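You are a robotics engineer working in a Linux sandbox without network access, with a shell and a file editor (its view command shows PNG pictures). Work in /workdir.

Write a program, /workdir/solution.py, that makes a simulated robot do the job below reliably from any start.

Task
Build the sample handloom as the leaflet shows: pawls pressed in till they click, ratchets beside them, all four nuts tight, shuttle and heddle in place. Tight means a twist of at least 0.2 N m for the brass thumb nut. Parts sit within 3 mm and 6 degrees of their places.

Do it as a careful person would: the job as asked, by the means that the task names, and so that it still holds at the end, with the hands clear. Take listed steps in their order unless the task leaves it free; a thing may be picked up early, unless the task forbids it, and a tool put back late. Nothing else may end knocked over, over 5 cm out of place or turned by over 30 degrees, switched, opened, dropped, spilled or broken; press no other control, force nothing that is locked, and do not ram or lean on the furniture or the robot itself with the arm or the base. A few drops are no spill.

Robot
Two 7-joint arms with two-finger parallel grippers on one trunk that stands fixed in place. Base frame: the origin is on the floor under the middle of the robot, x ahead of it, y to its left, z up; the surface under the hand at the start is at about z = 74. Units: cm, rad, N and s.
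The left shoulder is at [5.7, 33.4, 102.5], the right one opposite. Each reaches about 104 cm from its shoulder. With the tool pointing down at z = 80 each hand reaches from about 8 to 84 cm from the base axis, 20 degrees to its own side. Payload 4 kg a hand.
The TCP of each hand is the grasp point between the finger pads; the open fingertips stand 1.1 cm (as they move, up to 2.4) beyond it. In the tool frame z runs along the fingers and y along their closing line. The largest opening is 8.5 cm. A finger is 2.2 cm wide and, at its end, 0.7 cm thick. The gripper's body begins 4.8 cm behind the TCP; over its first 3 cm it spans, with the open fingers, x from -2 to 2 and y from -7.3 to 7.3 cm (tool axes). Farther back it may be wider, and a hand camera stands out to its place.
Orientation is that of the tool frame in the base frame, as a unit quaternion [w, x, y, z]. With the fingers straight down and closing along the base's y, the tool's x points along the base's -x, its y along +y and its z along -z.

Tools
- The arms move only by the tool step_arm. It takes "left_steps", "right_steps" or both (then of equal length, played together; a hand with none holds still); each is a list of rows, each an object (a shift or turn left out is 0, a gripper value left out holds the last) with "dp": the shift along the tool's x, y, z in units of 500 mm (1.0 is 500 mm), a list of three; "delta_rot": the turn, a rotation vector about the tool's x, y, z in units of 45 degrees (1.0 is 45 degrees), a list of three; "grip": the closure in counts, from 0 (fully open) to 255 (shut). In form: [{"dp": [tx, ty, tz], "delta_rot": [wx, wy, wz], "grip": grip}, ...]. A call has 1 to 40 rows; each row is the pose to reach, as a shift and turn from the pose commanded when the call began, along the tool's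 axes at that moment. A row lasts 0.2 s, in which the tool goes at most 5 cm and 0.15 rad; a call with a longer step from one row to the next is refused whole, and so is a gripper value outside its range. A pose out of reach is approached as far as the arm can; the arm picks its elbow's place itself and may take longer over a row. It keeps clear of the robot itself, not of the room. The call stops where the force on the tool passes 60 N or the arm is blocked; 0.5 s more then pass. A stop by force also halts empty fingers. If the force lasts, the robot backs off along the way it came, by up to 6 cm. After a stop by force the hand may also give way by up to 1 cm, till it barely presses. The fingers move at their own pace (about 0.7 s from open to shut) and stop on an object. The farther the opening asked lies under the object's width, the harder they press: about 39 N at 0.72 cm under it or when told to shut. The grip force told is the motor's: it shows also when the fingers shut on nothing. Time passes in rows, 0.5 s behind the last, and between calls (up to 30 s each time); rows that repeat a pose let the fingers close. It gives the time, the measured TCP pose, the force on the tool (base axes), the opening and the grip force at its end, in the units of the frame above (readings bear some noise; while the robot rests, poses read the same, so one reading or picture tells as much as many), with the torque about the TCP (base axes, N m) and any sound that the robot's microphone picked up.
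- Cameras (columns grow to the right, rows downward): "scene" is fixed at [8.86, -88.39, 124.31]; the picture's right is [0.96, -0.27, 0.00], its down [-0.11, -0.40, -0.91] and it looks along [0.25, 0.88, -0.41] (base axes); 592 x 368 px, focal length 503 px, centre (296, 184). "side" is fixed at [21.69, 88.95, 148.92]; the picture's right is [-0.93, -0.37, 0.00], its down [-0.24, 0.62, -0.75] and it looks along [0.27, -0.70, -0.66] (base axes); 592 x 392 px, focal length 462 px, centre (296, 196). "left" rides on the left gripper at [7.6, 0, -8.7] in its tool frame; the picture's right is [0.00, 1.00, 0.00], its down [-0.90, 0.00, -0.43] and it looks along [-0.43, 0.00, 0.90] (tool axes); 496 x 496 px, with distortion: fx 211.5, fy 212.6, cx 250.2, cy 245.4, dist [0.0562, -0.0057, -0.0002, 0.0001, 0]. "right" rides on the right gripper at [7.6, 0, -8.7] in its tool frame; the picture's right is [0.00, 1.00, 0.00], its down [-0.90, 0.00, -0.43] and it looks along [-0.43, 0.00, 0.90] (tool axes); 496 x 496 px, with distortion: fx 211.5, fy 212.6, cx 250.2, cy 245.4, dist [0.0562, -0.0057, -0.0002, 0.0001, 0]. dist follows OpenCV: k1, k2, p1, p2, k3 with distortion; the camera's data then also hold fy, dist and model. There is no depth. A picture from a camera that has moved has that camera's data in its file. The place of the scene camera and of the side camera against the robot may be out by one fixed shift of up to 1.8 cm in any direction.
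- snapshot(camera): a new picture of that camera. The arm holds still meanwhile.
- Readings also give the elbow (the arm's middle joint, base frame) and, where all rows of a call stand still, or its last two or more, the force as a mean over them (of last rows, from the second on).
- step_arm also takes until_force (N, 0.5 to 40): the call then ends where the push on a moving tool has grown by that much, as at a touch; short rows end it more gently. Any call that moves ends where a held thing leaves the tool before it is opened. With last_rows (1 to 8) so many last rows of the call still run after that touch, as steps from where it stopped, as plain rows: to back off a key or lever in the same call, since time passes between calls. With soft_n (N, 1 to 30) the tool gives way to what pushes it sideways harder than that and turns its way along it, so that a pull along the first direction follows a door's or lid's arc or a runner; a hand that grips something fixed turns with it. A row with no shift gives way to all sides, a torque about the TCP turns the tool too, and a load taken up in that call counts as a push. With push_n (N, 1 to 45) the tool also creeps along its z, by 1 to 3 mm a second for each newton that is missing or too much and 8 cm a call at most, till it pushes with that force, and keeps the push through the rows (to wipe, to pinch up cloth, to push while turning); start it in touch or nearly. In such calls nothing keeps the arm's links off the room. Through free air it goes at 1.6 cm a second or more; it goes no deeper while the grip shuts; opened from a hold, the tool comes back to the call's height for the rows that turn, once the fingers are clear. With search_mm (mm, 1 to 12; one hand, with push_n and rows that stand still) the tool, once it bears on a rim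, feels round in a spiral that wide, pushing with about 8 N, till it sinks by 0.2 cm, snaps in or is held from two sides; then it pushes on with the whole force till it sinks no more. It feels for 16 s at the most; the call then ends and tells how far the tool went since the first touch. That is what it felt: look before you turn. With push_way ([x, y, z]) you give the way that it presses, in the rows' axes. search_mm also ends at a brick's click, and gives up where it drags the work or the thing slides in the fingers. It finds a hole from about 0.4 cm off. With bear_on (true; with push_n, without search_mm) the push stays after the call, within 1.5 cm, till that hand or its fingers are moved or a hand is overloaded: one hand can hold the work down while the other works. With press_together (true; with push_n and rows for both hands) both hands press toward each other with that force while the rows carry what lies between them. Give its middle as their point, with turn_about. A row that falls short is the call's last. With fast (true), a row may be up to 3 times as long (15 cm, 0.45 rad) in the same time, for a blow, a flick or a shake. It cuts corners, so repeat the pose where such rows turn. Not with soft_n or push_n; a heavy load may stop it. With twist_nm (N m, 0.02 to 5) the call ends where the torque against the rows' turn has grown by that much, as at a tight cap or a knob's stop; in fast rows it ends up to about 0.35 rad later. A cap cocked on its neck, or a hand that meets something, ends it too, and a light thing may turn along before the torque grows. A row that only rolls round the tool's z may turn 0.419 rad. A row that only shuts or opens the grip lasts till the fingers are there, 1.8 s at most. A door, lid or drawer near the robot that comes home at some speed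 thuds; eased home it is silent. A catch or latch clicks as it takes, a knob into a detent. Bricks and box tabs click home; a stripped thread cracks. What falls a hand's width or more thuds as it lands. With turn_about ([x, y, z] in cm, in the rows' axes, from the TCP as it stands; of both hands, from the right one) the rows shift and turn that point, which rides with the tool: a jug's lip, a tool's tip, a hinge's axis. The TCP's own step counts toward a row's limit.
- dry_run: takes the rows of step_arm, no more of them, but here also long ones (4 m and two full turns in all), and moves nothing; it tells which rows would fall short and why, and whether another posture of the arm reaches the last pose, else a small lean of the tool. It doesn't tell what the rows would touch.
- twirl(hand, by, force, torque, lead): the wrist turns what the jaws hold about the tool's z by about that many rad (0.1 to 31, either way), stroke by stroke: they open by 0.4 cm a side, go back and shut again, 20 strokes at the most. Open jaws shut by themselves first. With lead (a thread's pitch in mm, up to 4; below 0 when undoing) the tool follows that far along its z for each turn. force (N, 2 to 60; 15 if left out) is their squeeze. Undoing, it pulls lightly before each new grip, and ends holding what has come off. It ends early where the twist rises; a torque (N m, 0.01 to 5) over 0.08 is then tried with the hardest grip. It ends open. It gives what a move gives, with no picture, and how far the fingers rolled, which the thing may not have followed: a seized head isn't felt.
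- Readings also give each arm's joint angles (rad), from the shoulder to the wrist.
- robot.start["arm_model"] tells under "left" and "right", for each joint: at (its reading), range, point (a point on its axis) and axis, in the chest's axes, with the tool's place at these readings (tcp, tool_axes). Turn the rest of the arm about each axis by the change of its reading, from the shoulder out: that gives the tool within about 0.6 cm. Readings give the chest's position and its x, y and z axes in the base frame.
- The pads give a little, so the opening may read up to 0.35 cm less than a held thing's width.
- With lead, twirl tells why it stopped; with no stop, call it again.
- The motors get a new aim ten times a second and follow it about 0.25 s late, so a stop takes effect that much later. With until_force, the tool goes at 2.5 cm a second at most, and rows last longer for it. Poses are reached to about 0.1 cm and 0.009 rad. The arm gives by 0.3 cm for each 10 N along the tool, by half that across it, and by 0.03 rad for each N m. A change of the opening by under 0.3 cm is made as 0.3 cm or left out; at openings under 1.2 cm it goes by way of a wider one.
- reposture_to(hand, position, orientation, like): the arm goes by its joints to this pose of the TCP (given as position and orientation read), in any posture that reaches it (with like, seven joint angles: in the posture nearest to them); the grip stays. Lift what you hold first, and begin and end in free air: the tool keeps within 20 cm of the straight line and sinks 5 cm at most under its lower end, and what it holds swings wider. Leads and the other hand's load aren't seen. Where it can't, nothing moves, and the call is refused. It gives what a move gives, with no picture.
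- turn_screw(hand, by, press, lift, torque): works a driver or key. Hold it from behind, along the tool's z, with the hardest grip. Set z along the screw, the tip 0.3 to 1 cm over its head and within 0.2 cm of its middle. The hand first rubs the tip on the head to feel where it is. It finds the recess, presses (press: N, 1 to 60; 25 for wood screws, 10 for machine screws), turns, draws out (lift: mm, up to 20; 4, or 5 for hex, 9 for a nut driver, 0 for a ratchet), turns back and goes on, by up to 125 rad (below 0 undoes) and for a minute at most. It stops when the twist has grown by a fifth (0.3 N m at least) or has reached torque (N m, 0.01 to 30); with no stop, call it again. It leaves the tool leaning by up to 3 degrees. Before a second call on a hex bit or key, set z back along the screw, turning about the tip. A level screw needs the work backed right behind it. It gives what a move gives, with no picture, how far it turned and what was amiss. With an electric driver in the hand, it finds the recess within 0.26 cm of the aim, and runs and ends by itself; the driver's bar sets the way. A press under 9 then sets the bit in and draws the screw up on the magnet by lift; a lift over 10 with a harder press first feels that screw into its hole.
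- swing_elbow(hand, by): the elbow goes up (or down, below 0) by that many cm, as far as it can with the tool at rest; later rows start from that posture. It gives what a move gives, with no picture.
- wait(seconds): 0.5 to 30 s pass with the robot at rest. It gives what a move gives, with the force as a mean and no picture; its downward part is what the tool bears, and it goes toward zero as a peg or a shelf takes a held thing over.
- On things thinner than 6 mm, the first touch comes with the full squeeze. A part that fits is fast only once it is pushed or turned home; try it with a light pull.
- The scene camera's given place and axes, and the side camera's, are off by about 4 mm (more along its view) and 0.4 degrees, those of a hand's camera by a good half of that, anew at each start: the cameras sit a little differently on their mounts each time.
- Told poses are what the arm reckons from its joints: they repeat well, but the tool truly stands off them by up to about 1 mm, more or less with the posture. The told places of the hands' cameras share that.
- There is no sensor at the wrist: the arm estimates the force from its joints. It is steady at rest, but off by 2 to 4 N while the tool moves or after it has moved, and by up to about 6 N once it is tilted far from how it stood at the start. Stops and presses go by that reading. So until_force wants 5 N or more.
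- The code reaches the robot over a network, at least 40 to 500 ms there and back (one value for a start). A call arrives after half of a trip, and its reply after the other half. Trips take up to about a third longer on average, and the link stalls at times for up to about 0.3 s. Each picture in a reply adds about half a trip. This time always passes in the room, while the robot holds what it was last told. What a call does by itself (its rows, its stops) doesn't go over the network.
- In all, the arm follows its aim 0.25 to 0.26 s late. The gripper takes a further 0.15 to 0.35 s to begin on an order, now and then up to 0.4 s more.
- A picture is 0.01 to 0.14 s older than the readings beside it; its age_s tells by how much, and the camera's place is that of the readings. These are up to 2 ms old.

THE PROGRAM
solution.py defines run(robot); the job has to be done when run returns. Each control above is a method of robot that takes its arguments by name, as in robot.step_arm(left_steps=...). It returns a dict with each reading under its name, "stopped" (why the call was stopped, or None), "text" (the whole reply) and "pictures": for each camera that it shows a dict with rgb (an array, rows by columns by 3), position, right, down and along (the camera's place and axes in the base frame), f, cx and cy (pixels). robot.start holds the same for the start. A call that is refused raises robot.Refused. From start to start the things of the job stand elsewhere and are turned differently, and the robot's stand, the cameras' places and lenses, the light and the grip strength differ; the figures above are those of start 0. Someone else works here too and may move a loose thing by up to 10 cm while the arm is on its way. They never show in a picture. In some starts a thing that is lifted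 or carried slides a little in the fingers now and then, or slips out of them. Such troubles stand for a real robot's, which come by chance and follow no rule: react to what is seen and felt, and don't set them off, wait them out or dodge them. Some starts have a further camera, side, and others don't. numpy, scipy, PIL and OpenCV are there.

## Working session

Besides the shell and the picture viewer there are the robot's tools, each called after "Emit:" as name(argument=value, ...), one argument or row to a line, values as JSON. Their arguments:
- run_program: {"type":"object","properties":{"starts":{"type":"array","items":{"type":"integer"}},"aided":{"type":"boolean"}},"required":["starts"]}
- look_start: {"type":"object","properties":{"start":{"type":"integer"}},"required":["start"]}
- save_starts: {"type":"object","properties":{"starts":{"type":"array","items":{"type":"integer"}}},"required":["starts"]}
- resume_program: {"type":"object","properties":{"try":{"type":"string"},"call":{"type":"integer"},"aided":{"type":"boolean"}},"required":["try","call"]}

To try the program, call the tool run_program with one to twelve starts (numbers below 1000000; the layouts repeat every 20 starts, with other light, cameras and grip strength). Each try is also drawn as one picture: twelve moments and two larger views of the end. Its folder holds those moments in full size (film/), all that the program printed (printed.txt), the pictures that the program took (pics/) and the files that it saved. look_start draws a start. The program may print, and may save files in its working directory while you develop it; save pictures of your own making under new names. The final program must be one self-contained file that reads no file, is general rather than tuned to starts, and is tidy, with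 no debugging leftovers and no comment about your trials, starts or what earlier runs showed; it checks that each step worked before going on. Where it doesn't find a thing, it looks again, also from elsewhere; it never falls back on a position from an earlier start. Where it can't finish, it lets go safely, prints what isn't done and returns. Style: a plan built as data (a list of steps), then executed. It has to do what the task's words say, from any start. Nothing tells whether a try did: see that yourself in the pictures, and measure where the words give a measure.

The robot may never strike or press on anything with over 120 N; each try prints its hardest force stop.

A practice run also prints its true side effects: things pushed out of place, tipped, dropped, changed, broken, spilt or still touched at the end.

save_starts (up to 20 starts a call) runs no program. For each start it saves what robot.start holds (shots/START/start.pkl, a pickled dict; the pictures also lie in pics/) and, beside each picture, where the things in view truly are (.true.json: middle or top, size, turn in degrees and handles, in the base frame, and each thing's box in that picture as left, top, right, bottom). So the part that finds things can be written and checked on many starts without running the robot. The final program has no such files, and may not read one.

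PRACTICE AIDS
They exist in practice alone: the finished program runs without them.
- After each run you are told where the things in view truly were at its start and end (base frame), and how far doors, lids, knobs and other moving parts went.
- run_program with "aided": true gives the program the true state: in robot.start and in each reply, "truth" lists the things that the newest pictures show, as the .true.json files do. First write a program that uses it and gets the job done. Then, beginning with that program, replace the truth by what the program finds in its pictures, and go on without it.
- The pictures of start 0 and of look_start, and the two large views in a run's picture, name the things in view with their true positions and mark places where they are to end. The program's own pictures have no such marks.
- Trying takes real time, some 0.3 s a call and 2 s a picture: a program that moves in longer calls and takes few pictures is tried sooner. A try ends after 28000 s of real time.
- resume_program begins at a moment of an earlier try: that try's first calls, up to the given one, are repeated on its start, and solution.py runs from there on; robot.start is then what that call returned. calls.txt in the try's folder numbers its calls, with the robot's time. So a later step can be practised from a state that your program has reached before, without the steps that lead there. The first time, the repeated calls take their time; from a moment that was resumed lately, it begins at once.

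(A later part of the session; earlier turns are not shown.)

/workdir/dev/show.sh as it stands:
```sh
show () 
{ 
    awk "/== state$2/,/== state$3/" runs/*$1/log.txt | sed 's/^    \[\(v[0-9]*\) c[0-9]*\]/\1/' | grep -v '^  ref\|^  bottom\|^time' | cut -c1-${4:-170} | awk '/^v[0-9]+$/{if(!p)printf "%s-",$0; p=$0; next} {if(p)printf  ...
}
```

Emit:
run_program(
  starts=[100,103,109,113,116,118],
  aided=true,
)

```text
start 100: the program ran to its end; ended at 585 s after 307 calls; force stops 0; side effects: none; picture: runs/023_start100/film.png
truly, at the start (base frame, cm): loom cheek middle [44.5, 25.0, 77.3], turned -90.0 degrees; heddle block middle [29.3, 27.7, 77.5], turned -28.0 degrees; loom cheek middle [48.0, 30.3, 77.3], turned 88.0 degrees; heddle block middle [64.8, 47.9, 75.0], turned 69.0 degrees; warp beam middle [41.2, -13.9, 77.2], turned -90.0 degrees; cloth beam middle [41.2, -21.6, 77.2], turned -90.0 degrees; bearing block middle [28.3, 39.8, 75.5], turned 81.0 degrees; bearing block middle [28.5, 46.1, 75.5], turned -89.0 degrees; bearing block middle [45.5, 41.0, 75.5], turned -90.0 degrees; bearing block middle [25.9, 34.3, 75.5], turned 76.0 degrees; rigid heddle middle [44.5, 35.5, 79.2], turned 0.0 degrees; orange stick shuttle middle [44.5, -28.5, 76.2], turned 0.0 degrees; ratchet pawl middle [27.5, 0.5, 78.0], turned -90.0 degrees; ratchet pawl middle [27.5, -5.5, 78.0], turned -90.0 degrees; brass thumb nut middle [32.3, -34.1, 75.6], turned 168.0 degrees; brass thumb nut middle [40.9, -37.4, 75.6], turned -172.0 degrees
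truly, at the end (base frame, cm): loom cheek middle [44.3, 18.9, 78.9], turned 90.0 degrees; heddle block middle [29.3, 27.7, 77.5], turned -28.0 degrees; loom cheek middle [48.1, 32.9, 77.0], turned 88.0 degrees; heddle block middle [64.8, 47.9, 75.0], turned 69.0 degrees; warp beam middle [41.2, -13.9, 77.2], turned -90.0 degrees; cloth beam middle [41.2, -21.6, 77.2], turned -90.0 degrees; bearing block middle [28.3, 39.8, 75.5], turned 81.0 degrees; bearing block middle [28.5, 46.1, 75.5], turned -89.0 degrees; bearing block middle [45.5, 41.0, 75.5], turned -90.0 degrees; bearing block middle [25.9, 34.3, 75.5], turned 76.0 degrees; rigid heddle middle [44.5, 36.2, 79.2], turned 0.0 degrees; orange stick shuttle middle [44.5, -28.5, 76.2], turned 0.0 degrees; ratchet pawl middle [27.5, 0.5, 78.0], turned -90.0 degrees; ratchet pawl middle [27.5, -5.5, 78.0], turned -90.0 degrees; brass thumb nut middle [32.3, -34.1, 75.6], turned 168.0 degrees; brass thumb nut middle [40.9, -37.4, 75.6], turned -172.0 degrees
left cheek: a cheek slipped out of the left hand
A cheek is no longer where it was.
right cheek: no hand can take the cheek as it lies
right cheek: no hand can take the cheek as it lies
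right cheek: no hand can take the cheek as it lies
right cheek: no hand can take the cheek as it lies
right cheek: no hand can take the cheek as it lies
right cheek: no hand can take the cheek as it lies
right cheek: no hand can take the cheek as it lies
right cheek: no hand can take the cheek as it lies
right cheek: no hand can take the cheek as it lies
Stopped: the right cheek could not be put in. Not done: right cheek, warp beam, cloth beam, left heddle block, right heddle block, shuttle, heddle.

start 103: the program ran to its end; ended at 499 s after 285 calls; force stops 0; side effects: none; picture: runs/023_start103/film.png
truly, at the start (base frame, cm): loom cheek middle [49.5, 20.0, 77.3], turned -90.0 degrees; heddle block middle [57.7, 38.8, 77.6], turned -126.0 degrees; loom cheek middle [49.5, 25.2, 77.3], turned -90.0 degrees; heddle block middle [65.6, 43.4, 76.7], turned -19.0 degrees; warp beam middle [46.1, -18.9, 77.2], turned -90.0 degrees; cloth beam middle [46.1, -26.6, 77.2], turned -90.0 degrees; bearing block middle [32.5, 40.9, 75.5], turned -83.0 degrees; bearing block middle [40.7, 41.8, 75.5], turned 123.0 degrees; bearing block middle [36.1, 34.5, 75.5], turned -114.0 degrees; bearing block middle [49.2, 41.1, 75.5], turned 9.0 degrees; rigid heddle middle [49.5, 30.5, 79.2], turned 0.0 degrees; orange stick shuttle middle [49.5, -33.5, 76.2], turned 0.0 degrees; ratchet pawl middle [32.5, -4.5, 78.0], turned -90.0 degrees; ratchet pawl middle [32.5, -10.5, 78.0], turned -90.0 degrees; brass thumb nut middle [37.0, -44.6, 74.9], turned -71.0 degrees; brass thumb nut middle [49.2, -44.9, 75.3], turned 4.0 degrees
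truly, at the end (base frame, cm): loom cheek middle [49.7, 18.1, 75.8], turned -12.0 degrees; heddle block middle [57.7, 38.8, 77.6], turned -126.0 degrees; loom cheek middle [49.5, 13.7, 78.9], turned -91.0 degrees; heddle block middle [65.6, 43.4, 76.7], turned -19.0 degrees; warp beam middle [46.2, -18.9, 77.2], turned -90.0 degrees; cloth beam middle [46.2, -26.6, 77.2], turned -90.0 degrees; bearing block middle [32.5, 40.9, 75.5], turned -83.0 degrees; bearing block middle [40.7, 41.8, 75.5], turned 123.0 degrees; bearing block middle [36.1, 34.5, 75.5], turned -114.0 degrees; bearing block middle [49.2, 41.1, 75.5], turned 9.0 degrees; rigid heddle middle [49.5, 30.5, 79.2], turned 0.0 degrees; orange stick shuttle middle [49.5, -33.5, 76.2], turned 0.0 degrees; ratchet pawl middle [32.5, -4.5, 78.0], turned -90.0 degrees; ratchet pawl middle [32.5, -10.5, 78.0], turned -90.0 degrees; brass thumb nut middle [37.0, -44.6, 74.9], turned -71.0 degrees; brass thumb nut middle [49.2, -44.9, 75.3], turned 4.0 degrees
left cheek: a cheek slipped out of the left hand
right cheek: the cheek is not squarely between the fingers
right cheek: no hand can take the cheek as it lies
right cheek: no hand can take the cheek as it lies
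right cheek: no hand can take the cheek as it lies
right cheek: no hand can take the cheek as it lies
right cheek: no hand can take the cheek as it lies
right cheek: no hand can take the cheek as it lies
right cheek: no hand can take the cheek as it lies
right cheek: no hand can take the cheek as it lies
Stopped: the right cheek could not be put in. Not done: right cheek, warp beam, cloth beam, left heddle block, right heddle block, shuttle, heddle.

start 109: the program ran to its end; ended at 1462 s after 767 calls; force stops 0; side effects: none; picture: runs/023_start109/film.png
truly, at the start (base frame, cm): loom cheek middle [49.5, 25.0, 77.3], turned -90.0 degrees; heddle block middle [59.5, 41.0, 77.7], turned 90.0 degrees; loom cheek middle [49.5, 30.2, 77.3], turned -90.0 degrees; heddle block middle [65.5, 40.1, 76.7], turned -165.0 degrees; warp beam middle [46.2, -13.9, 77.2], turned -90.0 degrees; cloth beam middle [46.2, -21.6, 77.2], turned -90.0 degrees; bearing block middle [50.2, 40.3, 75.5], turned 69.0 degrees; bearing block middle [31.0, 36.2, 75.5], turned 19.0 degrees; bearing block middle [33.1, 28.2, 75.5], turned 82.0 degrees; bearing block middle [50.5, 46.5, 75.5], turned -90.0 degrees; rigid heddle middle [49.5, 35.5, 79.2], turned 0.0 degrees; orange stick shuttle middle [49.5, -28.5, 76.2], turned 0.0 degrees; ratchet pawl middle [32.5, 0.5, 78.0], turned -90.0 degrees; ratchet pawl middle [32.5, -5.5, 78.0], turned -90.0 degrees; brass thumb nut middle [34.5, -33.2, 75.6], turned 14.0 degrees; brass thumb nut middle [40.5, -36.5, 75.6], turned -45.0 degrees
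truly, at the end (base frame, cm): loom cheek middle [49.5, 18.9, 78.9], turned -90.0 degrees; heddle block middle [49.5, 18.9, 82.9], turned 90.0 degrees; loom cheek middle [49.5, -4.1, 78.9], turned -90.0 degrees; heddle block middle [49.4, -4.2, 82.9], turned -90.0 degrees; warp beam middle [59.5, 5.8, 81.1], turned -180.0 degrees; cloth beam middle [39.5, 5.7, 81.1], turned 180.0 degrees; bearing block middle [50.2, 40.3, 75.5], turned 69.0 degrees; bearing block middle [31.0, 36.2, 75.5], turned 19.0 degrees; bearing block middle [33.1, 28.2, 75.5], turned 82.0 degrees; bearing block middle [50.5, 46.5, 75.5], turned -90.0 degrees; rigid heddle middle [49.4, 7.4, 86.6], turned 90.0 degrees; orange stick shuttle middle [45.7, 7.3, 81.1], turned 90.0 degrees; ratchet pawl middle [32.5, 0.5, 78.0], turned -90.0 degrees; ratchet pawl middle [32.5, -5.5, 78.0], turned -90.0 degrees; brass thumb nut middle [34.5, -33.2, 75.6], turned 14.0 degrees; brass thumb nut middle [40.5, -36.5, 75.6], turned -45.0 degrees
right cheek: a cheek slipped out of the left hand
warp beam: a warp beam slipped out of the right hand
cloth beam: a cloth beam slipped out of the left hand
shuttle: a shuttle slipped out of the right hand
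shuttle: no hand can take the shuttle as it lies
shuttle: no hand can take the shuttle as it lies
warp beam: it has come out of its place
shuttle: no hand can take the shuttle as it lies
shuttle: no hand can take the shuttle as it lies
shuttle: no hand can take the shuttle as it lies
shuttle: no hand can take the shuttle as it lies
warp beam: it has come out of its place
shuttle: no hand can take the shuttle as it lies
warp beam: it has come out of its place
heddle: a heddle slipped out of the left hand

start 113: the program ran to its end; ended at 1671 s after 790 calls; force stops 0; side effects: none; picture: runs/023_start113/film.png
truly, at the start (base frame, cm): loom cheek middle [49.5, 25.0, 77.3], turned -90.0 degrees; heddle block middle [32.9, 44.2, 77.5], turned -42.0 degrees; loom cheek middle [49.5, 30.2, 77.3], turned -90.0 degrees; heddle block middle [67.5, 48.2, 76.7], turned -55.0 degrees; warp beam middle [46.2, -13.9, 77.2], turned -90.0 degrees; cloth beam middle [46.2, -21.6, 77.2], turned -90.0 degrees; bearing block middle [39.1, 41.7, 75.5], turned 116.0 degrees; bearing block middle [40.0, 48.5, 75.5], turned -93.0 degrees; bearing block middle [51.0, 40.3, 75.5], turned 132.0 degrees; bearing block middle [30.8, 33.4, 75.5], turned -141.0 degrees; rigid heddle middle [49.5, 35.5, 79.2], turned 0.0 degrees; orange stick shuttle middle [49.5, -28.5, 76.2], turned 0.0 degrees; ratchet pawl middle [32.5, 0.5, 78.0], turned -90.0 degrees; ratchet pawl middle [32.5, -5.5, 78.0], turned -90.0 degrees; brass thumb nut middle [35.6, -39.5, 74.9], turned -10.0 degrees; brass thumb nut middle [47.1, -39.9, 74.8], turned -93.0 degrees
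truly, at the end (base frame, cm): loom cheek middle [49.6, 18.1, 78.9], turned -90.0 degrees; heddle block middle [49.4, -4.9, 82.9], turned -90.0 degrees; loom cheek middle [49.4, -4.9, 78.9], turned -90.0 degrees; heddle block middle [49.6, 18.1, 82.9], turned 90.0 degrees; warp beam middle [59.5, 5.0, 81.1], turned 180.0 degrees; cloth beam middle [39.4, 5.1, 81.1], turned 179.0 degrees; bearing block middle [39.1, 41.7, 75.5], turned 116.0 degrees; bearing block middle [40.0, 48.5, 75.5], turned -93.0 degrees; bearing block middle [51.0, 40.3, 75.5], turned 132.0 degrees; bearing block middle [30.8, 33.4, 75.5], turned -141.0 degrees; rigid heddle middle [51.4, 27.8, 79.2], turned 24.0 degrees; orange stick shuttle middle [45.7, 6.6, 81.1], turned 90.0 degrees; ratchet pawl middle [32.5, 0.5, 78.0], turned -90.0 degrees; ratchet pawl middle [32.5, -5.5, 78.0], turned -90.0 degrees; brass thumb nut middle [35.6, -39.5, 74.9], turned -10.0 degrees; brass thumb nut middle [47.1, -39.9, 74.8], turned -93.0 degrees
right cheek: a cheek slipped out of the left hand
warp beam: a warp beam slipped out of the right hand
cloth beam: the cloth beam is not in its place
shuttle: a shuttle slipped out of the right hand
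heddle: a heddle slipped out of the left hand
heddle: a heddle is not to be found
A heddle is no longer where it was.
heddle: a heddle is not to be found
A heddle is no longer where it was.
heddle: a heddle is not to be found
Stopped: the heddle could not be put in. Not done: heddle.

start 116: the program ran to its end; ended at 809 s after 421 calls; force stops 0; side effects: none; picture: runs/023_start116/film.png
truly, at the start (base frame, cm): loom cheek middle [64.5, 10.0, 77.3], turned -90.0 degrees; heddle block middle [73.8, 23.4, 77.5], turned 88.0 degrees; loom cheek middle [64.5, 15.2, 77.3], turned -90.0 degrees; heddle block middle [84.5, 28.6, 76.7], turned -145.0 degrees; warp beam middle [61.2, -28.9, 77.2], turned -90.0 degrees; cloth beam middle [61.2, -36.6, 77.2], turned -90.0 degrees; bearing block middle [52.5, 30.8, 75.5], turned 79.0 degrees; bearing block middle [46.2, 21.6, 75.5], turned -76.0 degrees; bearing block middle [47.2, 12.2, 75.5], turned 73.0 degrees; bearing block middle [64.8, 32.4, 75.5], turned -150.0 degrees; rigid heddle middle [64.5, 20.5, 79.2], turned 0.0 degrees; orange stick shuttle middle [64.5, -43.5, 76.2], turned 0.0 degrees; ratchet pawl middle [47.5, -14.5, 78.0], turned -90.0 degrees; ratchet pawl middle [47.5, -20.5, 78.0], turned -90.0 degrees; brass thumb nut middle [50.0, -50.1, 75.6], turned 26.0 degrees; brass thumb nut middle [56.5, -54.5, 75.1], turned -75.0 degrees
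truly, at the end (base frame, cm): loom cheek middle [61.9, 5.4, 78.9], turned -90.0 degrees; heddle block middle [61.9, 5.4, 82.9], turned 90.0 degrees; loom cheek middle [62.0, -17.6, 78.9], turned -90.0 degrees; heddle block middle [62.0, -17.6, 82.9], turned -89.0 degrees; warp beam middle [72.0, -7.7, 81.1], turned -180.0 degrees; cloth beam middle [51.9, -7.6, 81.1], turned -180.0 degrees; bearing block middle [52.5, 30.8, 75.5], turned 79.0 degrees; bearing block middle [46.2, 21.6, 75.5], turned -76.0 degrees; bearing block middle [47.2, 12.2, 75.5], turned 73.0 degrees; bearing block middle [64.7, 32.8, 75.5], turned -147.0 degrees; rigid heddle middle [61.9, -6.0, 86.6], turned -89.0 degrees; orange stick shuttle middle [58.0, -6.0, 81.1], turned -90.0 degrees; ratchet pawl middle [47.5, -14.5, 78.0], turned -90.0 degrees; ratchet pawl middle [47.5, -20.5, 78.0], turned -90.0 degrees; brass thumb nut middle [50.0, -50.1, 75.6], turned 26.0 degrees; brass thumb nut middle [56.5, -54.5, 75.1], turned -75.0 degrees
left cheek: a cheek slipped out of the left hand
heddle: a heddle slipped out of the left hand

start 118: the program ran to its end; ended at 665 s after 313 calls; force stops 0; side effects: none; picture: runs/023_start118/film.png
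truly, at the start (base frame, cm): loom cheek middle [59.5, 15.0, 77.3], turned -90.0 degrees; heddle block middle [69.5, 31.0, 77.7], turned 90.0 degrees; loom cheek middle [59.5, 20.2, 77.3], turned -90.0 degrees; heddle block middle [79.7, 35.0, 75.0], turned 116.0 degrees; warp beam middle [56.1, -23.9, 77.2], turned -90.0 degrees; cloth beam middle [56.2, -31.6, 77.2], turned -90.0 degrees; bearing block middle [48.5, 30.9, 75.5], turned 110.0 degrees; bearing block middle [39.9, 18.1, 75.5], turned -68.0 degrees; bearing block middle [60.5, 31.0, 75.5], turned -90.0 degrees; bearing block middle [40.7, 24.5, 75.5], turned 130.0 degrees; rigid heddle middle [59.5, 25.5, 79.2], turned 0.0 degrees; orange stick shuttle middle [59.5, -38.5, 76.2], turned 0.0 degrees; ratchet pawl middle [42.5, -9.5, 78.0], turned -90.0 degrees; ratchet pawl middle [42.5, -15.5, 78.0], turned -90.0 degrees; brass thumb nut middle [46.5, -43.2, 75.6], turned 122.0 degrees; brass thumb nut middle [51.8, -43.2, 75.6], turned 178.0 degrees
truly, at the end (base frame, cm): loom cheek middle [59.3, 17.0, 77.2], turned -90.0 degrees; heddle block middle [69.5, 31.0, 77.7], turned 90.0 degrees; loom cheek middle [59.5, 20.4, 77.3], turned -90.0 degrees; heddle block middle [79.7, 35.0, 75.0], turned 116.0 degrees; warp beam middle [56.2, -23.9, 77.2], turned -90.0 degrees; cloth beam middle [56.2, -31.6, 77.2], turned -90.0 degrees; bearing block middle [48.5, 30.9, 75.5], turned 110.0 degrees; bearing block middle [39.9, 18.1, 75.5], turned -68.0 degrees; bearing block middle [60.5, 31.0, 75.5], turned -90.0 degrees; bearing block middle [40.7, 24.5, 75.5], turned 130.0 degrees; rigid heddle middle [59.5, 25.5, 79.2], turned 0.0 degrees; orange stick shuttle middle [59.5, -38.5, 76.2], turned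 0.0 degrees; ratchet pawl middle [42.5, -9.5, 78.0], turned -90.0 degrees; ratchet pawl middle [42.5, -15.5, 78.0], turned -90.0 degrees; brass thumb nut middle [46.5, -43.2, 75.6], turned 122.0 degrees; brass thumb nut middle [51.8, -43.2, 75.6], turned 178.0 degrees
left cheek: a cheek slipped out of the left hand
left cheek: no hand can take the cheek as it lies
left cheek: no hand can take the cheek as it lies
left cheek: no hand can take the cheek as it lies
left cheek: no hand can take the cheek as it lies
left cheek: no hand can take the cheek as it lies
left cheek: no hand can take the cheek as it lies
left cheek: no hand can take the cheek as it lies
left cheek: no hand can take the cheek as it lies
Stopped: the left cheek could not be put in. Not done: left cheek, right cheek, warp beam, cloth beam, left heddle block, right heddle block, shuttle, heddle.
```

```bash
cd /workdir; source dev/show.sh; for s in 100 103 118; do echo "#### $s"; show 023_start$s 00 07 150 | head -50; done
```

```text
#### 100
== state00 at call 57
v026-v027 examined cheek [44.46 25.14 77.3 0.14 0.02 -0.01] 0.83 2
move left cheek left True 0.15 [44.46 25.14 79.84 -179.86 -0.02 -179.99] [44.52 18.98 81.43 179.91 0 180] (0 0 1.50) 3.40
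v028-v028   take left [44.46 25.15 77.27 -179.91 -0.02 0.01] by [0 -0.01 -0.03 -0.05 0 0] 0.83 0.83 228
  held 1.99 [0 -0.03 0.01 0.09 -0.02 -0.24] [-1.2 -0.6 0]
v029-v029 DROP [44.45 25.12 88.32 180 0.1 -0.23]
    !c70 step_arm time_s: 133.1 | heard: thud
left cheek: a cheek slipped out of the left hand
v030-v033 found cheek [44.72 27.92 75.87 -1.69 0.01 -89.98] 0.80
v034-v036   base [44.46 7.5 76.4 0.01] by [-0.04 0.02 0.1] 0.83 1519
v037-v038 examined cheek [48.24 30.34 77.37 -1.4 0 0] 0.14 2
v039-v039 examined cheek [49.24 30.35 77.29 -1.58 0 0.01] 0.15 3
found cheek [48.04 33 76.94 -1.46 0.11 -56.34] 0.80
A cheek is no longer where it was.
v040-v041 examined cheek [44.76 27.92 75.85 -1.61 -0.02 -89.99] 0.75 2
move left cheek left False 15.63 [33.56 28.23 77.86 178.39 0.02 179.99] [58.2 1.43 93.43 0 0 135] (11.20 0 0) 5.80
v042-v042   take left [44.75 27.94 75.82 178.37 0.02 89.99] by [0.01 -0.03 0.02 0 -0.02 0] 0.77 0.79 126
  held 4.99 [-0.01 -0.02 0.05 0.09 -0.1 0.46] [-2.5 -0.5 0.5]
v043-v044   in hand ([0 0 0] 0.77) 55
v045-v046 examined cheek [46.93 -0.18 91.95 0.26 -0.11 44.52] 0.77 2
v047-v047   take right [46.93 -0.18 91.98 0.25 -0.04 44.13] by [0 0.02 0.02 -0.05 0.05 -0.38] 0.75 0.72 217
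  held 1.99 [0.02 0.06 -0.05 0.08 0.47 0.02] [-1.1 -1.5 -2.7]
v048-v049   in hand ([0 0 0] 0.79) 171
  base [44.47 7.5 76.4 -0.14] by [0.02 0.01 -0.15] 0.83 254
  lowered [0.04 0.01 7.64] [-0.1 0.2 -0.5]
  pushed [0.04 0.04 6.69]
  searched [-0.21 0.08 -0.1] he right tool went since the first touch: [-0.24, 0.05, -6.42] | stopped in row 3 (right hand): it sank and bears again, 
v050-v050   base [44.35 7.51 76.4 0.21] by [-0.12 0 0.35] 0.73 231
v051-v051   base [44.42 7.5 76.4 0.21] by [0.07 0 0] 0.80 236
  confirm cheek [0.01 -0.04 0.89] [-0.01 0.1 -0.06] 0.82 456
left cheek: done
== state01 at call 136
v052-v053 examined cheek [48.06 33.01 76.96 -1.48 0.2 -55.55] 0.83 2
right cheek: no hand can take the cheek as it lies
v054-v056   base [44.36 7.51 76.4 0.29] by [-0.06 0.01 0.09] 0.84 2101
  confirm cheek [-0.04 0.05 0.88] [0 0.08 -0.06] 0.85 562
v057-v058 examined cheek [48.02 33 76.93 -1.5 -0.06 -55.85] 0.76 2
right cheek: no hand can take the cheek as it lies
v059-v061   base [44.38 7.49 76.4 0.29] by [0.02 -0.02 -0.01] 0.77 2018
  confirm cheek [-0.04 -0.16 0.25] [0.01 0.05 -0.01] 0.82 583
v062-v063 examined cheek [48 33 76.96 -1.56 0 -55.83] 0.78 2
right cheek: no hand can take the cheek as it lies
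v064-v066   base [44.37 7.5 76.4 0.28] by [0 0 -0.01] 0.79 2025
  confirm cheek [0.05 0.07 0.22] [0 0.04 -0.02] 0.85 583
v067-v079 found cloth beam [39.69 -21.42 77.19 89.92 0 0] 0.64
found warp beam [39.64 -13.71 77.25 89.9 0 0.01] 0.65
found shuttle [44.51 -28.32 76.28 89.93 0.01 -0.03] 0.74
found pawl [27.49 -5.29 78.04 -95.52 0 0.01] 0.69
found thumb nut [40.86 -37.2 75.52 0 0 0] 0.84
found thumb nut [47 -39.28 74.8 -87 10.41 0] 0.83
#### 103
== state00 at call 59
v026-v027 examined cheek [49.44 20.07 77.3 -179.93 0.03 0] 0.82 2
move left cheek left True 0.15 [49.43 20.07 79.84 0.07 -0.03 180] [49.48 13.9 81.43 -0.08 0 180] (0 0 1.50) 3.40
v028-v028   take left [49.42 20.08 77.29 0.08 -0.03 0] by [-0.01 0.02 -0.02 0.01 0 0] 0.81 0.85 226
  held 2.01 [0.01 -0.04 -0.03 0.31 -0.26 0.12] [-0.1 1.4 0]
v029-v029 DROP [49.5 18.06 90.34 -0.18 -0.02 0]
    !c73 step_arm time_s: 128.8 | heard: thud
left cheek: a cheek slipped out of the left hand
v030-v033 found cheek [49.44 19.54 75.73 -179.47 0.04 89.99] 0.81
v034-v036   base [49.44 2.39 76.4 0.06] by [-0.02 -0.01 0.14] 0.81 1563
v037-v038 examined cheek [49.44 25.26 77.31 0.13 -0.01 -0.02] 0.86 2
move left cheek left True 1.89 [49.44 24.96 79.82 -179.87 0.01 170.02] [49.43 13.89 81.43 -179.94 0 -180] (0 0 1.50) 3.40
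v039-v039   take left [49.45 25.28 77.29 -179.95 0.01 0.02] by [-0.01 -0.02 -0.02 -0.08 0 0] 0.84 0.81 298
  held 2.01 [-0.01 -0.02 -0.13 0.27 -0.14 -0.23] [-1.9 0.4 0.6]
v040-v041   in hand ([0 0 0] 0.90) 172
  base [49.47 2.35 76.4 0.09] by [0.03 -0.04 0.03] 0.84 276
  lowered [0.01 -0.02 6.27] [-0.5 0.9 -1.9]
  pushed [-0.07 -0.06 6.07]
  searched [-0.21 0.16 -0.14] he left tool went since the first touch: [0.24, 0.25, -6.23]
v042-v042   base [49.42 2.51 76.4 0.13] by [-0.05 0.16 0.04] 0.71 284
v043-v043   base [49.43 2.54 76.4 0.17] by [0.01 0.03 0.04] 0.79 240
  confirm cheek [-0.08 -0.06 0.05] [-0.06 -0.06 -0.04] 0.83 509
left cheek: done
== state01 at call 116
v044-v045 examined cheek [49.45 19.58 75.84 -179.51 0.01 90] 0.73 2
move right cheek left False 17.55 [57.46 19.9 78.51 -179.51 -14.99 -170] [39.13 2.46 93.9 6.73 -10.55 134.01] (7.30 0 0) 6.40
v046-v046   take left [49.45 19.57 75.84 0.45 -0.01 -90] by [0 -0.01 -0.02 0 0.04 0] 0.74 0.77 188
    !c126 step_arm time_s: 217.5 | stopped in row 1 (left hand): the held thing left the tool; the commanded pose is now the measured one
  held 0.00 [-0.1 0.35 -0.94 -0.2 -0.91 -0.64] [-1.1 1.1 -1.2]
right cheek: the cheek is not squarely between the fingers
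v047-v049   base [49.34 2.26 76.4 -0.53] by [-0.09 -0.28 -0.7] 0.79 2039
  confirm cheek [-0.11 -0.23 0.28] [-0.04 -0 -0.03] 0.79 627
v050-v051 examined cheek [49.64 18.2 75.77 178.53 0.01 90] 0.72 2
right cheek: no hand can take the cheek as it lies
v052-v054   base [49.35 2.25 76.4 -0.54] by [0.01 -0.01 0] 0.80 2192
  confirm cheek [-0.12 -0.18 0.4] [-0.04 0 -0.03] 0.84 807
v055-v056 examined cheek [49.62 18.16 75.73 178.53 0.02 90] 0.75 2
right cheek: no hand can take the cheek as it lies
v057-v059   base [49.32 2.25 76.4 -0.52] by [-0.03 0.01 0.02] 0.81 2225
  confirm cheek [-0.14 -0.18 0.15] [-0.04 0.01 -0.07] 0.82 766
v060-v072 found cloth beam [44.68 -26.48 77.22 89.94 0 -0.02] 0.71
found warp beam [44.64 -18.79 77.23 89.94 0 -0.06] 0.73
found shuttle [49.49 -33.35 76.38 89.95 0.01 -0.01] 0.74
found pawl [32.48 -10.36 77.99 -4.46 0 0] 0.79
found thumb nut [59.66 -41.47 75.58 0 0 0] 0.75
found thumb nut [54.66 -42.07 75.55 0 0 0] 0.76
found thumb nut [36.98 -44.43 74.85 -95.44 8.5 0] 0.84
found thumb nut [49.18 -44.88 75.08 -115.55 8 0] 0.59
found heddle [49.44 30.59 79.17 90.05 -0.2 -0.03] 0.73
found cheek [49.64 18.21 75.76 -1.29 -0.02 -89.99] 0.85
#### 118
== state00 at call 56
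v026-v027 examined cheek [59.44 15.13 77.36 0.36 -0.02 0.02] 0.79 2
move left cheek left True 0.15 [59.44 15.13 79.89 -179.64 0.02 179.98] [59.43 8.94 81.43 -179.81 0 -180] (0 0 1.50) 3.40
v028-v028   take left [59.46 15.12 77.32 -179.62 0.02 -0.02] by [-0.01 0.01 -0.04 0.02 0 0] 0.77 0.84 228
  held 2.00 [0 -0.02 0.02 -0.08 -0.33 0.25] [-0.7 -0.1 1.6]
v029-v029 DROP [59.43 15.05 82.33 -179.54 0.02 0.23]
left cheek: a cheek slipped out of the left hand
v030-v048 found cheek [59.31 17.18 77.08 0.59 0.2 -46.16] 0.71
v049-v051   base [59.46 -2.53 76.4 0.19] by [-0.01 0.03 -0.01] 0.79 1653
v052-v053 examined cheek [59.46 20.47 77.32 -179.37 -0.05 3.84] 0.85 2
left cheek: no hand can take the cheek as it lies
v054-v056   base [59.47 -2.55 76.4 0.18] by [0.01 -0.02 0] 0.80 1654
v057-v058 examined cheek [59.28 17.17 77.13 0.57 -0.03 -45.91] 0.79 2
left cheek: no hand can take the cheek as it lies
v059-v061   base [59.46 -2.55 76.4 0.19] by [0 0 0.01] 0.80 1650
v062-v074 found cloth beam [54.6 -31.46 77.16 90.16 0 0.03] 0.70
found warp beam [54.62 -23.8 77.15 90.24 0 0.01] 0.70
found shuttle [59.44 -38.35 76.32 90.17 0.02 -0.02] 0.74
found pawl [42.45 -15.4 78.05 -95.62 0 0] 0.71
found pawl [42.24 -9.63 76.65 0.68 -1.43 -0.19] 0.79
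found thumb nut [69.93 -44.85 75.51 0 0 0] 0.88
found thumb nut [63.93 -44.87 75.51 0 0 0] 0.84
found thumb nut [66.35 51.89 74.95 -155.57 80.82 0] 0.50
found thumb nut [66 48.42 75.93 -91.88 70.14 0] 0.47
found heddle [59.51 25.65 79.18 90.33 0.13 -0.03] 0.64
found cheek [59.47 20.57 77.38 0.5 0.07 -2.67] 0.68
found cheek [59.3 17.2 77.23 -179.36 -0.4 46.84] 0.65
found bearing block [60.54 31.18 75.66 0.21 0 0] 0.73
found bearing block [39.85 18.24 75.48 22.39 0 0] 0.76
found bearing block [48.43 30.98 75.53 -159.92 0 0.01] 0.75
found bearing block [40.64 24.56 75.52 -140.17 0.01 -0.01] 0.73
found heddle block [79.54 35.26 75 -121.06 0 -89.99] 0.72
found heddle block [69.49 30.96 77.72 -0.14 -0.48 -5.38] 0.61
v075-v076 examined cheek [59.48 20.69 77.26 0.64 -0.02 -0.03] 0.81 2
left cheek: no hand can take the cheek as it lies
v077-v079   base [59.47 -2.55 76.4 0.18] by [0.01 0 -0.01] 0.82 1623
v080-v081 examined cheek [59.3 17.23 77.04 -179.41 -0.16 45.92] 0.79 2
left cheek: no hand can take the cheek as it lies
v082-v084   base [59.46 -2.54 76.4 0.2] by [-0.02 0.01 0.02] 0.80 1653
v085-v086 examined cheek [59.46 20.52 77.34 0.68 -0.05 -3.68] 0.86 2
left cheek: no hand can take the cheek as it lies
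v087-v089   base [59.46 -2.54 76.4 0.2] by [0 0.01 0] 0.79 1628
v090-v102 found cloth beam [54.61 -31.44 77.16 90.16 0 0.02] 0.69
found warp beam [54.62 -23.76 77.16 90.21 0 -0.01] 0.69
found shuttle [59.45 -38.33 76.3 -89.85 -0.02 -0.02] 0.73
found pawl [42.44 -15.36 77.98 -95.74 0 0] 0.71
found pawl [42.17 -9.49 76.51 178.26 1 -1.8] 0.77
found thumb nut [69.95 -44.84 75.48 0 0 0] 0.88
found thumb nut [65.31 46.56 74.66 0 0 0] 0.44
found thumb nut [66.05 52.42 75.22 -162.84 66.06 0] 0.53
```

View /workdir/runs/023_start103/film.png

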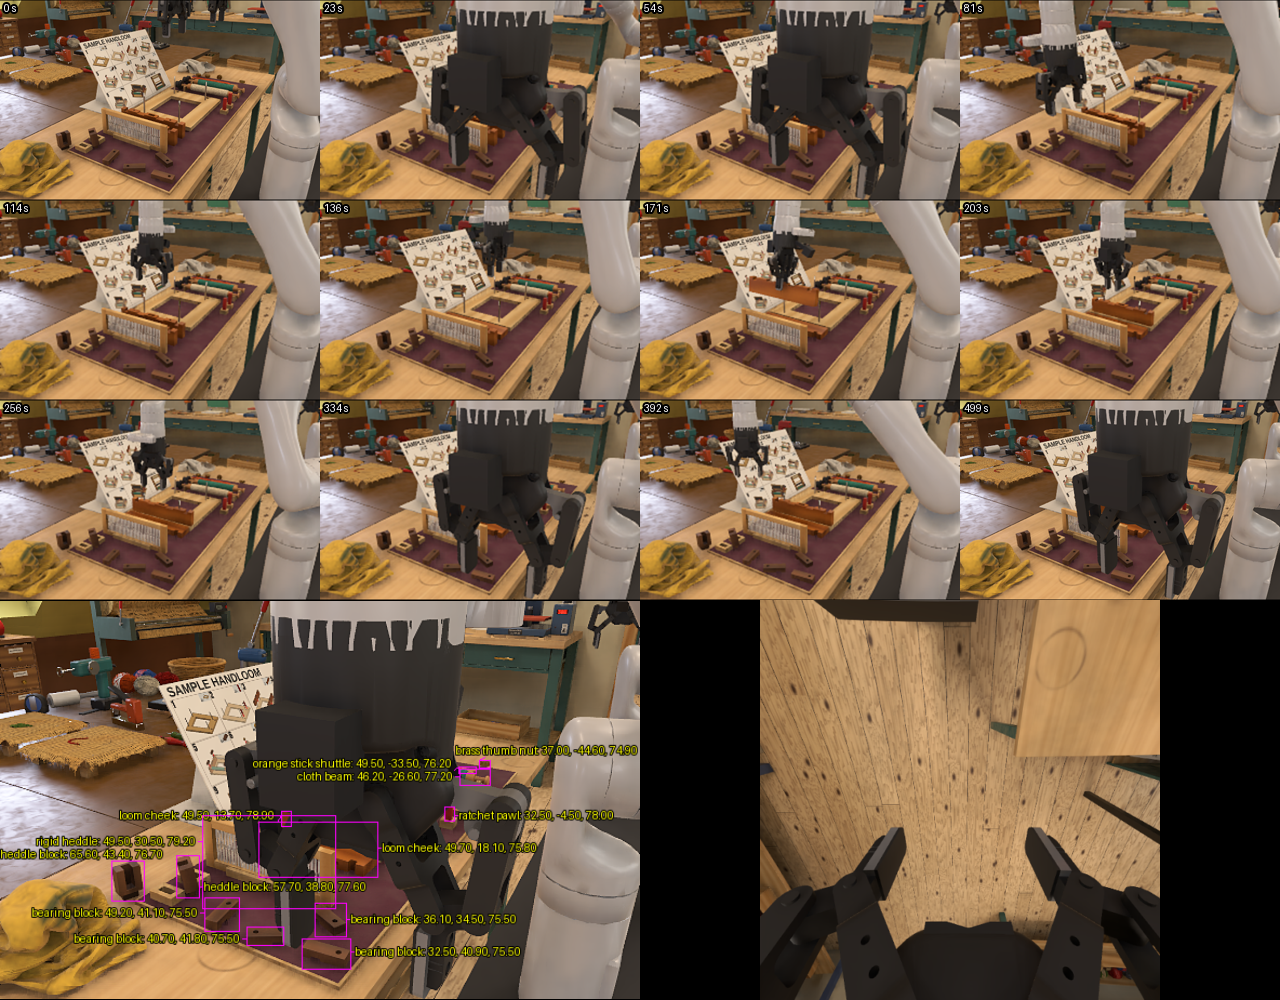

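```bash
cd /workdir; for d in runs/01[89]_* runs/02[01]_*; do echo "$(basename $d): $(cat $d/printed.txt | grep -h 'slipped\|slid too\|no longer' | sed 's/.*: a //; s/ slipped out of the.*//; s/ is no longer where it was./(moved)/' | tr '\n' ';')"; done; source dev/show.sh; show 023_start109 06 07 150 | head -40
```

```text
018_start20: front pawl: the pawl has slid too far in the fingers;
018_start21: back pawl: the pawl has slid too far in the fingers;front pawl: the pawl has slid too far in the fingers;
018_start22: 
018_start23: back pawl: the pawl has slid too far in the fingers;
018_start30: 
018_start32: 
018_start34: 
018_start39: 
019_start40: bearing block;thumb nut;thumb nut;A heddle(moved);A heddle(moved);A heddle(moved);A heddle(moved);A heddle(moved);
020_start42: front left nut: the thumb nut is no longer where it was;A thumb nut(moved);A heddle block(moved);A heddle block(moved);A heddle block(moved);A heddle block(moved);right heddle block: the heddle block is no longer where it was;A heddle block(moved);right heddle block: the heddle block is no longer where it was;
020_start43: pawl;thumb nut;
020_start45: 
020_start51: A heddle block(moved);
020_start54: 
020_start56: 
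020_start57: cloth beam: the cloth beam is no longer where it was;cloth beam: the cloth beam is no longer where it was;heddle: the heddle is no longer where it was;heddle;
020_start59: thumb nut;
020_start66: thumb nut;
021_start61: cheek;
021_start64: 
021_start67: 
021_start68: bearing block;bearing block;A heddle(moved);
021_start69: 
021_start72: A bearing block(moved);
021_start73: front left bearing block: the bearing block is no longer where it was;A bearing block(moved);A heddle(moved);
021_start75: pawl;
021_start78: thumb nut;heddle block;A heddle(moved);
== state06 at call 325
v110-v111 examined shuttle [49.48 -28.65 76.24 90.32 0 0.01] 0.80 2
move shuttle right True 0.55 [49.48 -28.65 78.09 0.32 0.01 180] [45.67 7.23 83 90.01 0 -180] (0 0 0) 4.00
v112-v112   take right [49.5 -28.62 76.26 90.35 0 0.01] by [0.03 -0.02 0.03 0.03 0 0] 0.79 0.84 158
  held 2.61 [0.07 -0.02 -0.03 0 -0.1 0.34] [-0.5 1.3 -0.6]
v113-v113 DROP [51.34 -16.61 89.25 122.3 -0.16 -0.2]
shuttle: a shuttle slipped out of the right hand
v114-v132 found shuttle [50.96 -11.88 79.92 -55.51 -33.03 21.26] 0.62
v133-v135   base [49.54 7.23 76.4 -0.28] by [0.06 -0.01 -0.3] 0.68 3085
  confirm heddle block [-0.05 -0.25 -0.73] [-0.03 0.01 -0] 0.76 307
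  confirm heddle block [1.47 0.38 0.25] [0.01 -0.04 0.05] 0.80 307
  confirm cloth beam [0.02 0 -0.15] [0.03 -0.13 -0.02] 0.54 504
  confirm warp beam [0.17 0 0.17] [-0.07 -0.35 0.01] 0.58 390
v136-v136   base [49.57 7.22 76.4 -0.23] by [0.03 0 0.05] 0.67 1203
v137-v137   base [49.54 7.23 76.4 -0.28] by [-0.02 0.01 -0.05] 0.74 1015
  confirm warp beam [0.15 0 0.02] [-0.02 -0.32 -0.02] 0.66 289
v138-v138   base [49.57 7.28 76.4 -0.26] by [0.03 0.05 0.02] 0.67 1163
  confirm warp beam [-0.06 0 -0.5] [-0.02 -0.18 -0.07] 0.64 464
v139-v140 examined shuttle [50.96 -11.87 79.91 -58.2 -37.63 22.19] 0.66 2
shuttle: no hand can take the shuttle as it lies
v141-v143   base [49.52 7.22 76.4 -0.23] by [-0.05 -0.06 0.03] 0.72 3397
  confirm heddle block [0.7 -1.2 -0.46] [0.01 0.01 0.02] 0.74 348
  confirm heddle block [-0.1 -0.3 0.27] [0.04 -0.02 0.02] 0.80 166
  confirm cloth beam [0.05 0 -0.06] [0.01 -0.17 -0.05] 0.67 491
  confirm warp beam [-0.04 0 0.02] [-0.04 -0.33 -0.02] 0.66 503
v144-v144   base [49.53 7.23 76.4 -0.23] by [0.01 0.01 0] 0.75 1139
v145-v145   base [49.53 7.2 76.4 -0.25] by [0 -0.03 -0.03] 0.71 894
  confirm warp beam [-0.05 0 -0.32] [-0.04 -0.29 -0.03] 0.64 327
v146-v147 examined shuttle [51.04 -11.97 79.79 -60.59 -43.21 23.94] 0.78 2
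shuttle: no hand can take the shuttle as it lies
v148-v150   base [49.55 7.24 76.4 -0.25] by [0.02 0.05 0] 0.67 3093
  confirm heddle block [-0.63 -0.24 -0.77] [-0.06 0.04 0.03] 0.77 307
  confirm heddle block [1.44 0.35 -0.26] [0.01 -0.04 0.01] 0.79 305
  confirm cloth beam [0 0 -0.14] [0.03 -0.1 0.01] 0.52 497
  confirm warp beam [0.03 0 -0.06] [-0.08 -0.34 0.01] 0.61 393
v151-v151   base [49.56 7.23 76.4 -0.25] by [0 -0.02 0.01] 0.67 1203
v152-v152   base [49.51 7.24 76.4 -0.26] by [-0.05 0.01 -0.01] 0.73 1026
  confirm warp beam [0.12 0 -0.01] [-0.03 -0.32 -0.03] 0.68 292
v153-v153   base [49.52 7.2 76.4 -0.28] by [0.02 -0.04 -0.02] 0.69 1170
  confirm warp beam [0.09 0 -0.04] [-0.04 -0.31 -0.03] 0.64 466
```

```bash
cd /workdir; source dev/show.sh; show 023_start113 07 99 150 | head -40; show 023_start113 03 04 150 | head -40; cat dev/dbg.py
```

```text
== state07 at call 413
v140-v141 examined heddle [49.51 35.57 79.22 90.1 0.05 0.01] 0.55 2
v142-v142 examined heddle [49.49 35.56 79.2 90.11 0.11 0.07] 0.56 3
move heddle left True 0.55 [49.5 35.57 84.65 0.11 0.07 179.89] [49.4 6.67 92.05 89.46 0 180] (0 0 3.70) 2.60
v143-v143   take left [49.5 35.57 79.21 90.15 0.11 0.07] by [0.01 0 0.01 0.04 0.01 0] 0.54 0.75 116
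  held 1.19 [-0.02 -0.03 0 0.37 0.07 0] [1.9 -0.1 1.1]
v144-v144 DROP [50.65 31.5 92.3 103.47 0.08 0.09]
    !c431 step_arm time_s: 859.7 | heard: thud
heddle: a heddle slipped out of the left hand
v145-v178 heddle: a heddle is not to be found
v179-v181   base [49.41 6.66 76.4 -0.23] by [0.01 -0.01 0.31] 0.68 3501
  confirm shuttle [-0.06 0.59 -0.07] [-0.01 0.04 -0] 0.78 539
  confirm heddle block [0.76 -0.5 -0.56] [0.01 -0.04 0] 0.69 311
  confirm heddle block [-0.8 0.24 0.49] [0 0.07 0.04] 0.67 270
  confirm cloth beam [-0.02 0 0.01] [-0.06 -0.06 -0.07] 0.66 497
  confirm warp beam [0.06 0 0.03] [0 -0.06 -0.05] 0.66 470
v182-v200 found heddle [51.4 27.87 79.07 114.34 0.05 0.02] 0.68
v201-v202 examined heddle [51.39 27.98 79.19 114.34 -0.01 0.01] 0.53 2
v203-v203 examined heddle [51.36 27.96 79.18 114.35 -0.02 -0.02] 0.55 3
A heddle is no longer where it was.
v204-v237 heddle: a heddle is not to be found
v238-v240   base [49.41 6.65 76.4 -0.21] by [0 -0.01 0.02] 0.68 3508
  confirm shuttle [-0.03 0.39 -0.02] [-0.01 0.04 0.01] 0.78 541
  confirm heddle block [0.52 -0.33 -0.92] [0.01 -0.05 0.02] 0.65 311
  confirm heddle block [-0.58 -0.08 0.62] [0.01 0.07 0] 0.68 272
  confirm cloth beam [-0.05 0 0.04] [-0.04 -0.04 -0.05] 0.65 496
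  confirm warp beam [0 -0.01 -0.08] [0 -0.05 -0.04] 0.66 467
v241-v259 found heddle [51.39 27.91 79.09 114.18 -0.02 0.08] 0.60
v260-v261 examined heddle [51.42 27.99 79.21 114.3 -0.01 0.02] 0.52 2
v262-v262 examined heddle [51.39 27.97 79.2 114.31 -0.02 -0.01] 0.53 3
A heddle is no longer where it was.
v263-v296 heddle: a heddle is not to be found
Stopped: the heddle could not be put in. Not done: heddle.
== state03 at call 211
v076-v077 examined cloth beam [44.62 -21.51 77.22 90.17 0 0.03] 0.65 2
move cloth beam left True 0.56 [46.62 -21.5 78.69 0.17 0.03 180] [39.43 4.59 82.59 -90.04 0 180] (0 -2 0) 4.45
v078-v078   take left [44.59 -21.51 77.22 90.2 0 0.02] by [0 0.03 0.01 0.03 0 0] 0.61 0.60 160
  held 3.02 [-0.05 0.03 -0.01 0.2 0.14 -0.11] [0.7 -0.2 0]
v079-v080   in hand ([0 0 0] 0.77) 86
  base [49.41 6.69 76.4 -0.17] by [-0.01 0.11 -0.12] 0.60 503
v081-v081   in hand ([0 0 0] 0.74) 86
  base [49.41 6.72 76.4 -0.06] by [0 0.03 0.11] 0.62 385
  lowered [0.08 0.04 0.58] [-0.5 1.1 1.3]
  pushed [0.08 0.03 0.58]
  searched [0.13 -0.32 -0.19] he left tool went since the first touch: [0.07, -0.28, -0.67] | stopped in row 3 (left hand): it sank and bears again, o
v082-v082   base [49.43 6.73 76.4 -0.06] by [0.01 0 -0.01] 0.73 480
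v083-v083   base [49.52 6.68 76.4 -0.12] by [0.1 -0.04 -0.06] 0.69 679
  confirm cloth beam [0.1 0 0.09] [0.11 -0.36 -0.09] 0.55 364
v084-v084   base [49.5 6.65 76.4 -0.2] by [-0.02 -0.04 -0.08] 0.75 388
  confirm cloth beam [0.2 0 0.23] [0.09 -0.35 -0.06] 0.56 551
v085-v085   base [49.52 6.65 76.4 -0.18] by [0.02 0 0.02] 0.70 560
  confirm cloth beam [0.18 -0.01 0.17] [0.09 -0.33 -0.05] 0.59 747
cloth beam: the cloth beam is not in its place
v086-v088   base [49.49 6.66 76.4 -0.14] by [-0.03 0.01 0.04] 0.71 2638
  confirm warp beam [0.2 0 -0.02] [0.01 -0.05 -0.02] 0.71 453
v089-v089   base [49.47 6.67 76.4 -0.17] by [-0.02 0.01 -0.02] 0.71 926
v090-v090   base [49.53 6.67 76.4 -0.09] by [0.06 0 0.07] 0.69 669
  confirm cloth beam [0.15 0 0.14] [0.05 -0.32 -0.05] 0.73 370
v091-v091   base [49.47 6.67 76.4 -0.17] by [-0.06 0 -0.08] 0.73 480
  confirm cloth beam [0.08 0 0.06] [0.08 -0.32 -0.06] 0.72 583
v092-v092   base [49.42 6.69 76.4 -0.19] by [-0.04 0.01 -0.02] 0.74 559
  confirm cloth beam [0.08 0 0.01] [0.09 -0.32 -0.07] 0.71 785
v093-v094 examined cloth beam [39.55 6.44 81.09 -0.24 0 0] 0.71 2
move cloth beam right True 0.15 [39.54 4.44 82.56 89.76 0 180] [39.42 4.72 82.59 89.81 0 180] (0 -2 0) 4.45
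v095-v095   take right [39.54 6.44 81.07 179.78 0 180] by [0.01 0 0.01 -0.02 0 0] 0.68 0.57 161
  held 3.02 [0.01 -0.02 -0.07 -0.14 0 -0.16] [-0.1 -1.3 -0.3]
v096-v097   in hand ([0 0 0] 0.82) 80
  base [49.46 6.68 76.4 -0.31] by [0.04 -0.01 -0.11] 0.60 545
v098-v098   in hand ([0 0 0] 0.85) 80
  base [49.43 6.67 76.4 -0.4] by [-0.03 -0.01 -0.09] 0.66 359
  lowered [-0.05 -0.04 -0.03] [0 -1.4 0.2]
v099-v099   base [49.42 6.69 76.4 -0.56] by [-0.01 0.02 -0.16] 0.68 494
v100-v100   base [49.45 6.66 76.4 -0.52] by [0.02 -0.03 0.04] 0.69 712
import glob as _g, pickle, sys, os, time, resource
for _f in sorted(_g.glob(os.environ.get('SRC','/workdir/src')+'/[a-y]_*.py')): exec(compile(open(_f).read(),_f,'exec'))
np.set_printoptions(precision=3,suppress=True,linewidth=170)
CAMT=frame([7.6,0,-8.7],[-0.9022,0,-0.4313],[-0.4313,0,0.9022])
def oldview(f,mount=None,opening=8.52):
    pic=pickle.load(open(f+'.pkl','rb'))['pic']; v=View(pic,mount)
    v.blockers=(gripper(opening)).moved(v.told@inv(CAMT)); v.name=f.split('/')[-1]; return v
def draw(view,items,others=Solids(),sc=3,crop=True,size=None,reach=2):
    im=cv2.resize(view.rgb[...,::-1],None,fx=sc,fy=sc,interpolation=cv2.INTER_CUBIC); allp=[]
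    for shape,T in items:
        e=match_edges(view,shape,T,others,reach); allp.append(view.project(apply(T,shape.skin)))
        for p,m,s in zip(e.pixels,e.misses,e.strengths):
            c=(0,255,0) if s*np.exp(-0.5*(m/0.8)**2)>0.5 else (255,255,0)
            cv2.circle(im,tuple(np.round(((p+0.5)*sc-0.5)*16).astype(int)),14,c,-1,cv2.LINE_AA,4)
    if crop and allp:
        a=np.concatenate(allp); lo=np.clip(a.min(0)-12,0,480);hi=np.clip(a.max(0)+12,16,496)
        im=im[int(lo[1]*sc):int(hi[1]*sc),int(lo[0]*sc):int(hi[0]*sc)]
    im=cv2.rotate(im,cv2.ROTATE_180)
    if size:
        k=size/max(im.shape[:2]); im=cv2.resize(im,None,fx=k,fy=k,interpolation=cv2.INTER_AREA if k<1 else cv2.INTER_CUBIC)
    return im
def sheet(name,ims,W=1800):
    rows=[];cur=[]
    for im in ims:
        im=im[:,:W]
        if sum(i.shape[1] for i in cur)+im.shape[1]>W: rows.append(cur);cur=[]
        cur.append(im)
    rows.append(cur);out=[]
    for r in rows:
        h=max(i.shape[0] for i in r); a=np.hstack([cv2.copyMakeBorder(i,0,h-len(i),0,0,0) for i in r]); out.append(a)
    w=max(a.shape[1] for a in out)
    cv2.imwrite('/workdir/v/'+name+'.png',np.vstack([cv2.copyMakeBorder(a,0,0,0,w-a.shape[1],0) for a in out]))
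def lines(views,shape,T,others=Solids(),reach=3,minn=8,thr=0.05):
    "per straight model edge: how far it should move (part frame)"
    G={}
    for v in views:
        e=match_edges(v,shape,T,others,reach); P=apply(inv(T),e.points);S=e.slopes@T[:3,:3]
        for p,s,m,w in zip(P,S,e.misses,e.strengths):
            a=np.argmin(abs(s)); 
            if abs(s[a])>0.02*norm(s) or w<0.5 or (shape.solids.is_rod.any() and shape.solids[shape.solids.is_rod].distance(p)[0]<0.01): continue
            k=('xyz'[a],)+tuple(np.round(np.delete(p,a),2)+0.0); G.setdefault(k,[]).append((*np.delete(s,a),m))
    for k in sorted(G):
        A=np.array(G[k])
        if len(A)<minn: continue
        w=np.ones(len(A))
        for _ in range(10):
            N=(A[:,:2].T*w)@A[:,:2]+np.eye(2)*20;x=np.linalg.solve(N,(A[:,:2].T*w)@A[:,2]);r=A[:,2]-A[:,:2]@x;w=1/(1+(r/0.5)**2)
        if (abs(x)>thr).any(): print(k[0],np.array(k[1:]),'->',(np.array(k[1:])+x).round(2),'n',len(A),'sd',np.sqrt(np.diag(inv(N))).round(2),'r %.2f'%np.median(abs(r)))
def ypr(T): return np.r_[T[:3,3],Rotation.from_matrix(T[:3,:3]).as_euler('ZYX',degrees=True)].round(2)
PIC=dict(f=211.5,fy=212.6,cx=250.2,cy=245.4,dist=(0.0562,-0.0057))
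def load(f):
    d=pickle.load(open(f if f.endswith('.pkl') else f+'.pkl','rb')); T=d['told']
    v=View(dict(PIC,rgb=cv2.imdecode(d['rgb'],1),position=T[:3,3],down=T[:3,1],along=T[:3,2]),d['mount'],Solids(*d['blockers'])); v.d=d; return v
def raw(v,sc=1.2,c=None,r=None):
    im=v.rgb[...,::-1]
    if c is not None:
        u=np.round(v.project(np.array(c,float))).astype(int); im=cv2.copyMakeBorder(im,r,r,r,r,0)[u[1]:u[1]+2*r,u[0]:u[0]+2*r]
    return cv2.rotate(cv2.resize(im,None,fx=sc,fy=sc,interpolation=cv2.INTER_CUBIC),cv2.ROTATE_180)
def ortho(view,o,u,v,nu,nv,S=40,g=1):
    a=(np.arange(int(nu*S))+0.5)/S-nu/2;b=nv/2-(np.arange(int(nv*S))+0.5)/S
    A,B=np.meshgrid(a,b);W=np.array(o,float)+A[...,None]*np.array(u,float)+B[...,None]*np.array(v,float)
    uv=view.project(W).astype(np.float32)
    im=cv2.remap(view.rgb,uv[...,0],uv[...,1],cv2.INTER_CUBIC)[...,::-1].copy()
    ks=[k for k in range(-int(nu/2),int(nu/2)+1) if k%g==0];js=[k for k in range(-int(nv/2),int(nv/2)+1) if k%g==0]
    for k in ks:
        x=int((k+nu/2)*S); cv2.putText(im,str(k),(x-6,12),0,0.35,(0,255,255),1)
        for j in js: y=int((nv/2-j)*S); im[max(y-1,0):y+1,max(x-1,0):x+1]=(0,255,0)
    for j in js: cv2.putText(im,str(j),(2,int((nv/2-j)*S)+4),0,0.35,(0,255,255),1)
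    return im
def DBG(*a): pass
class Fake:
    def __init__(s,k): s.start=pickle.load(open(f'/workdir/shots/{k}/start.pkl','rb'))
```

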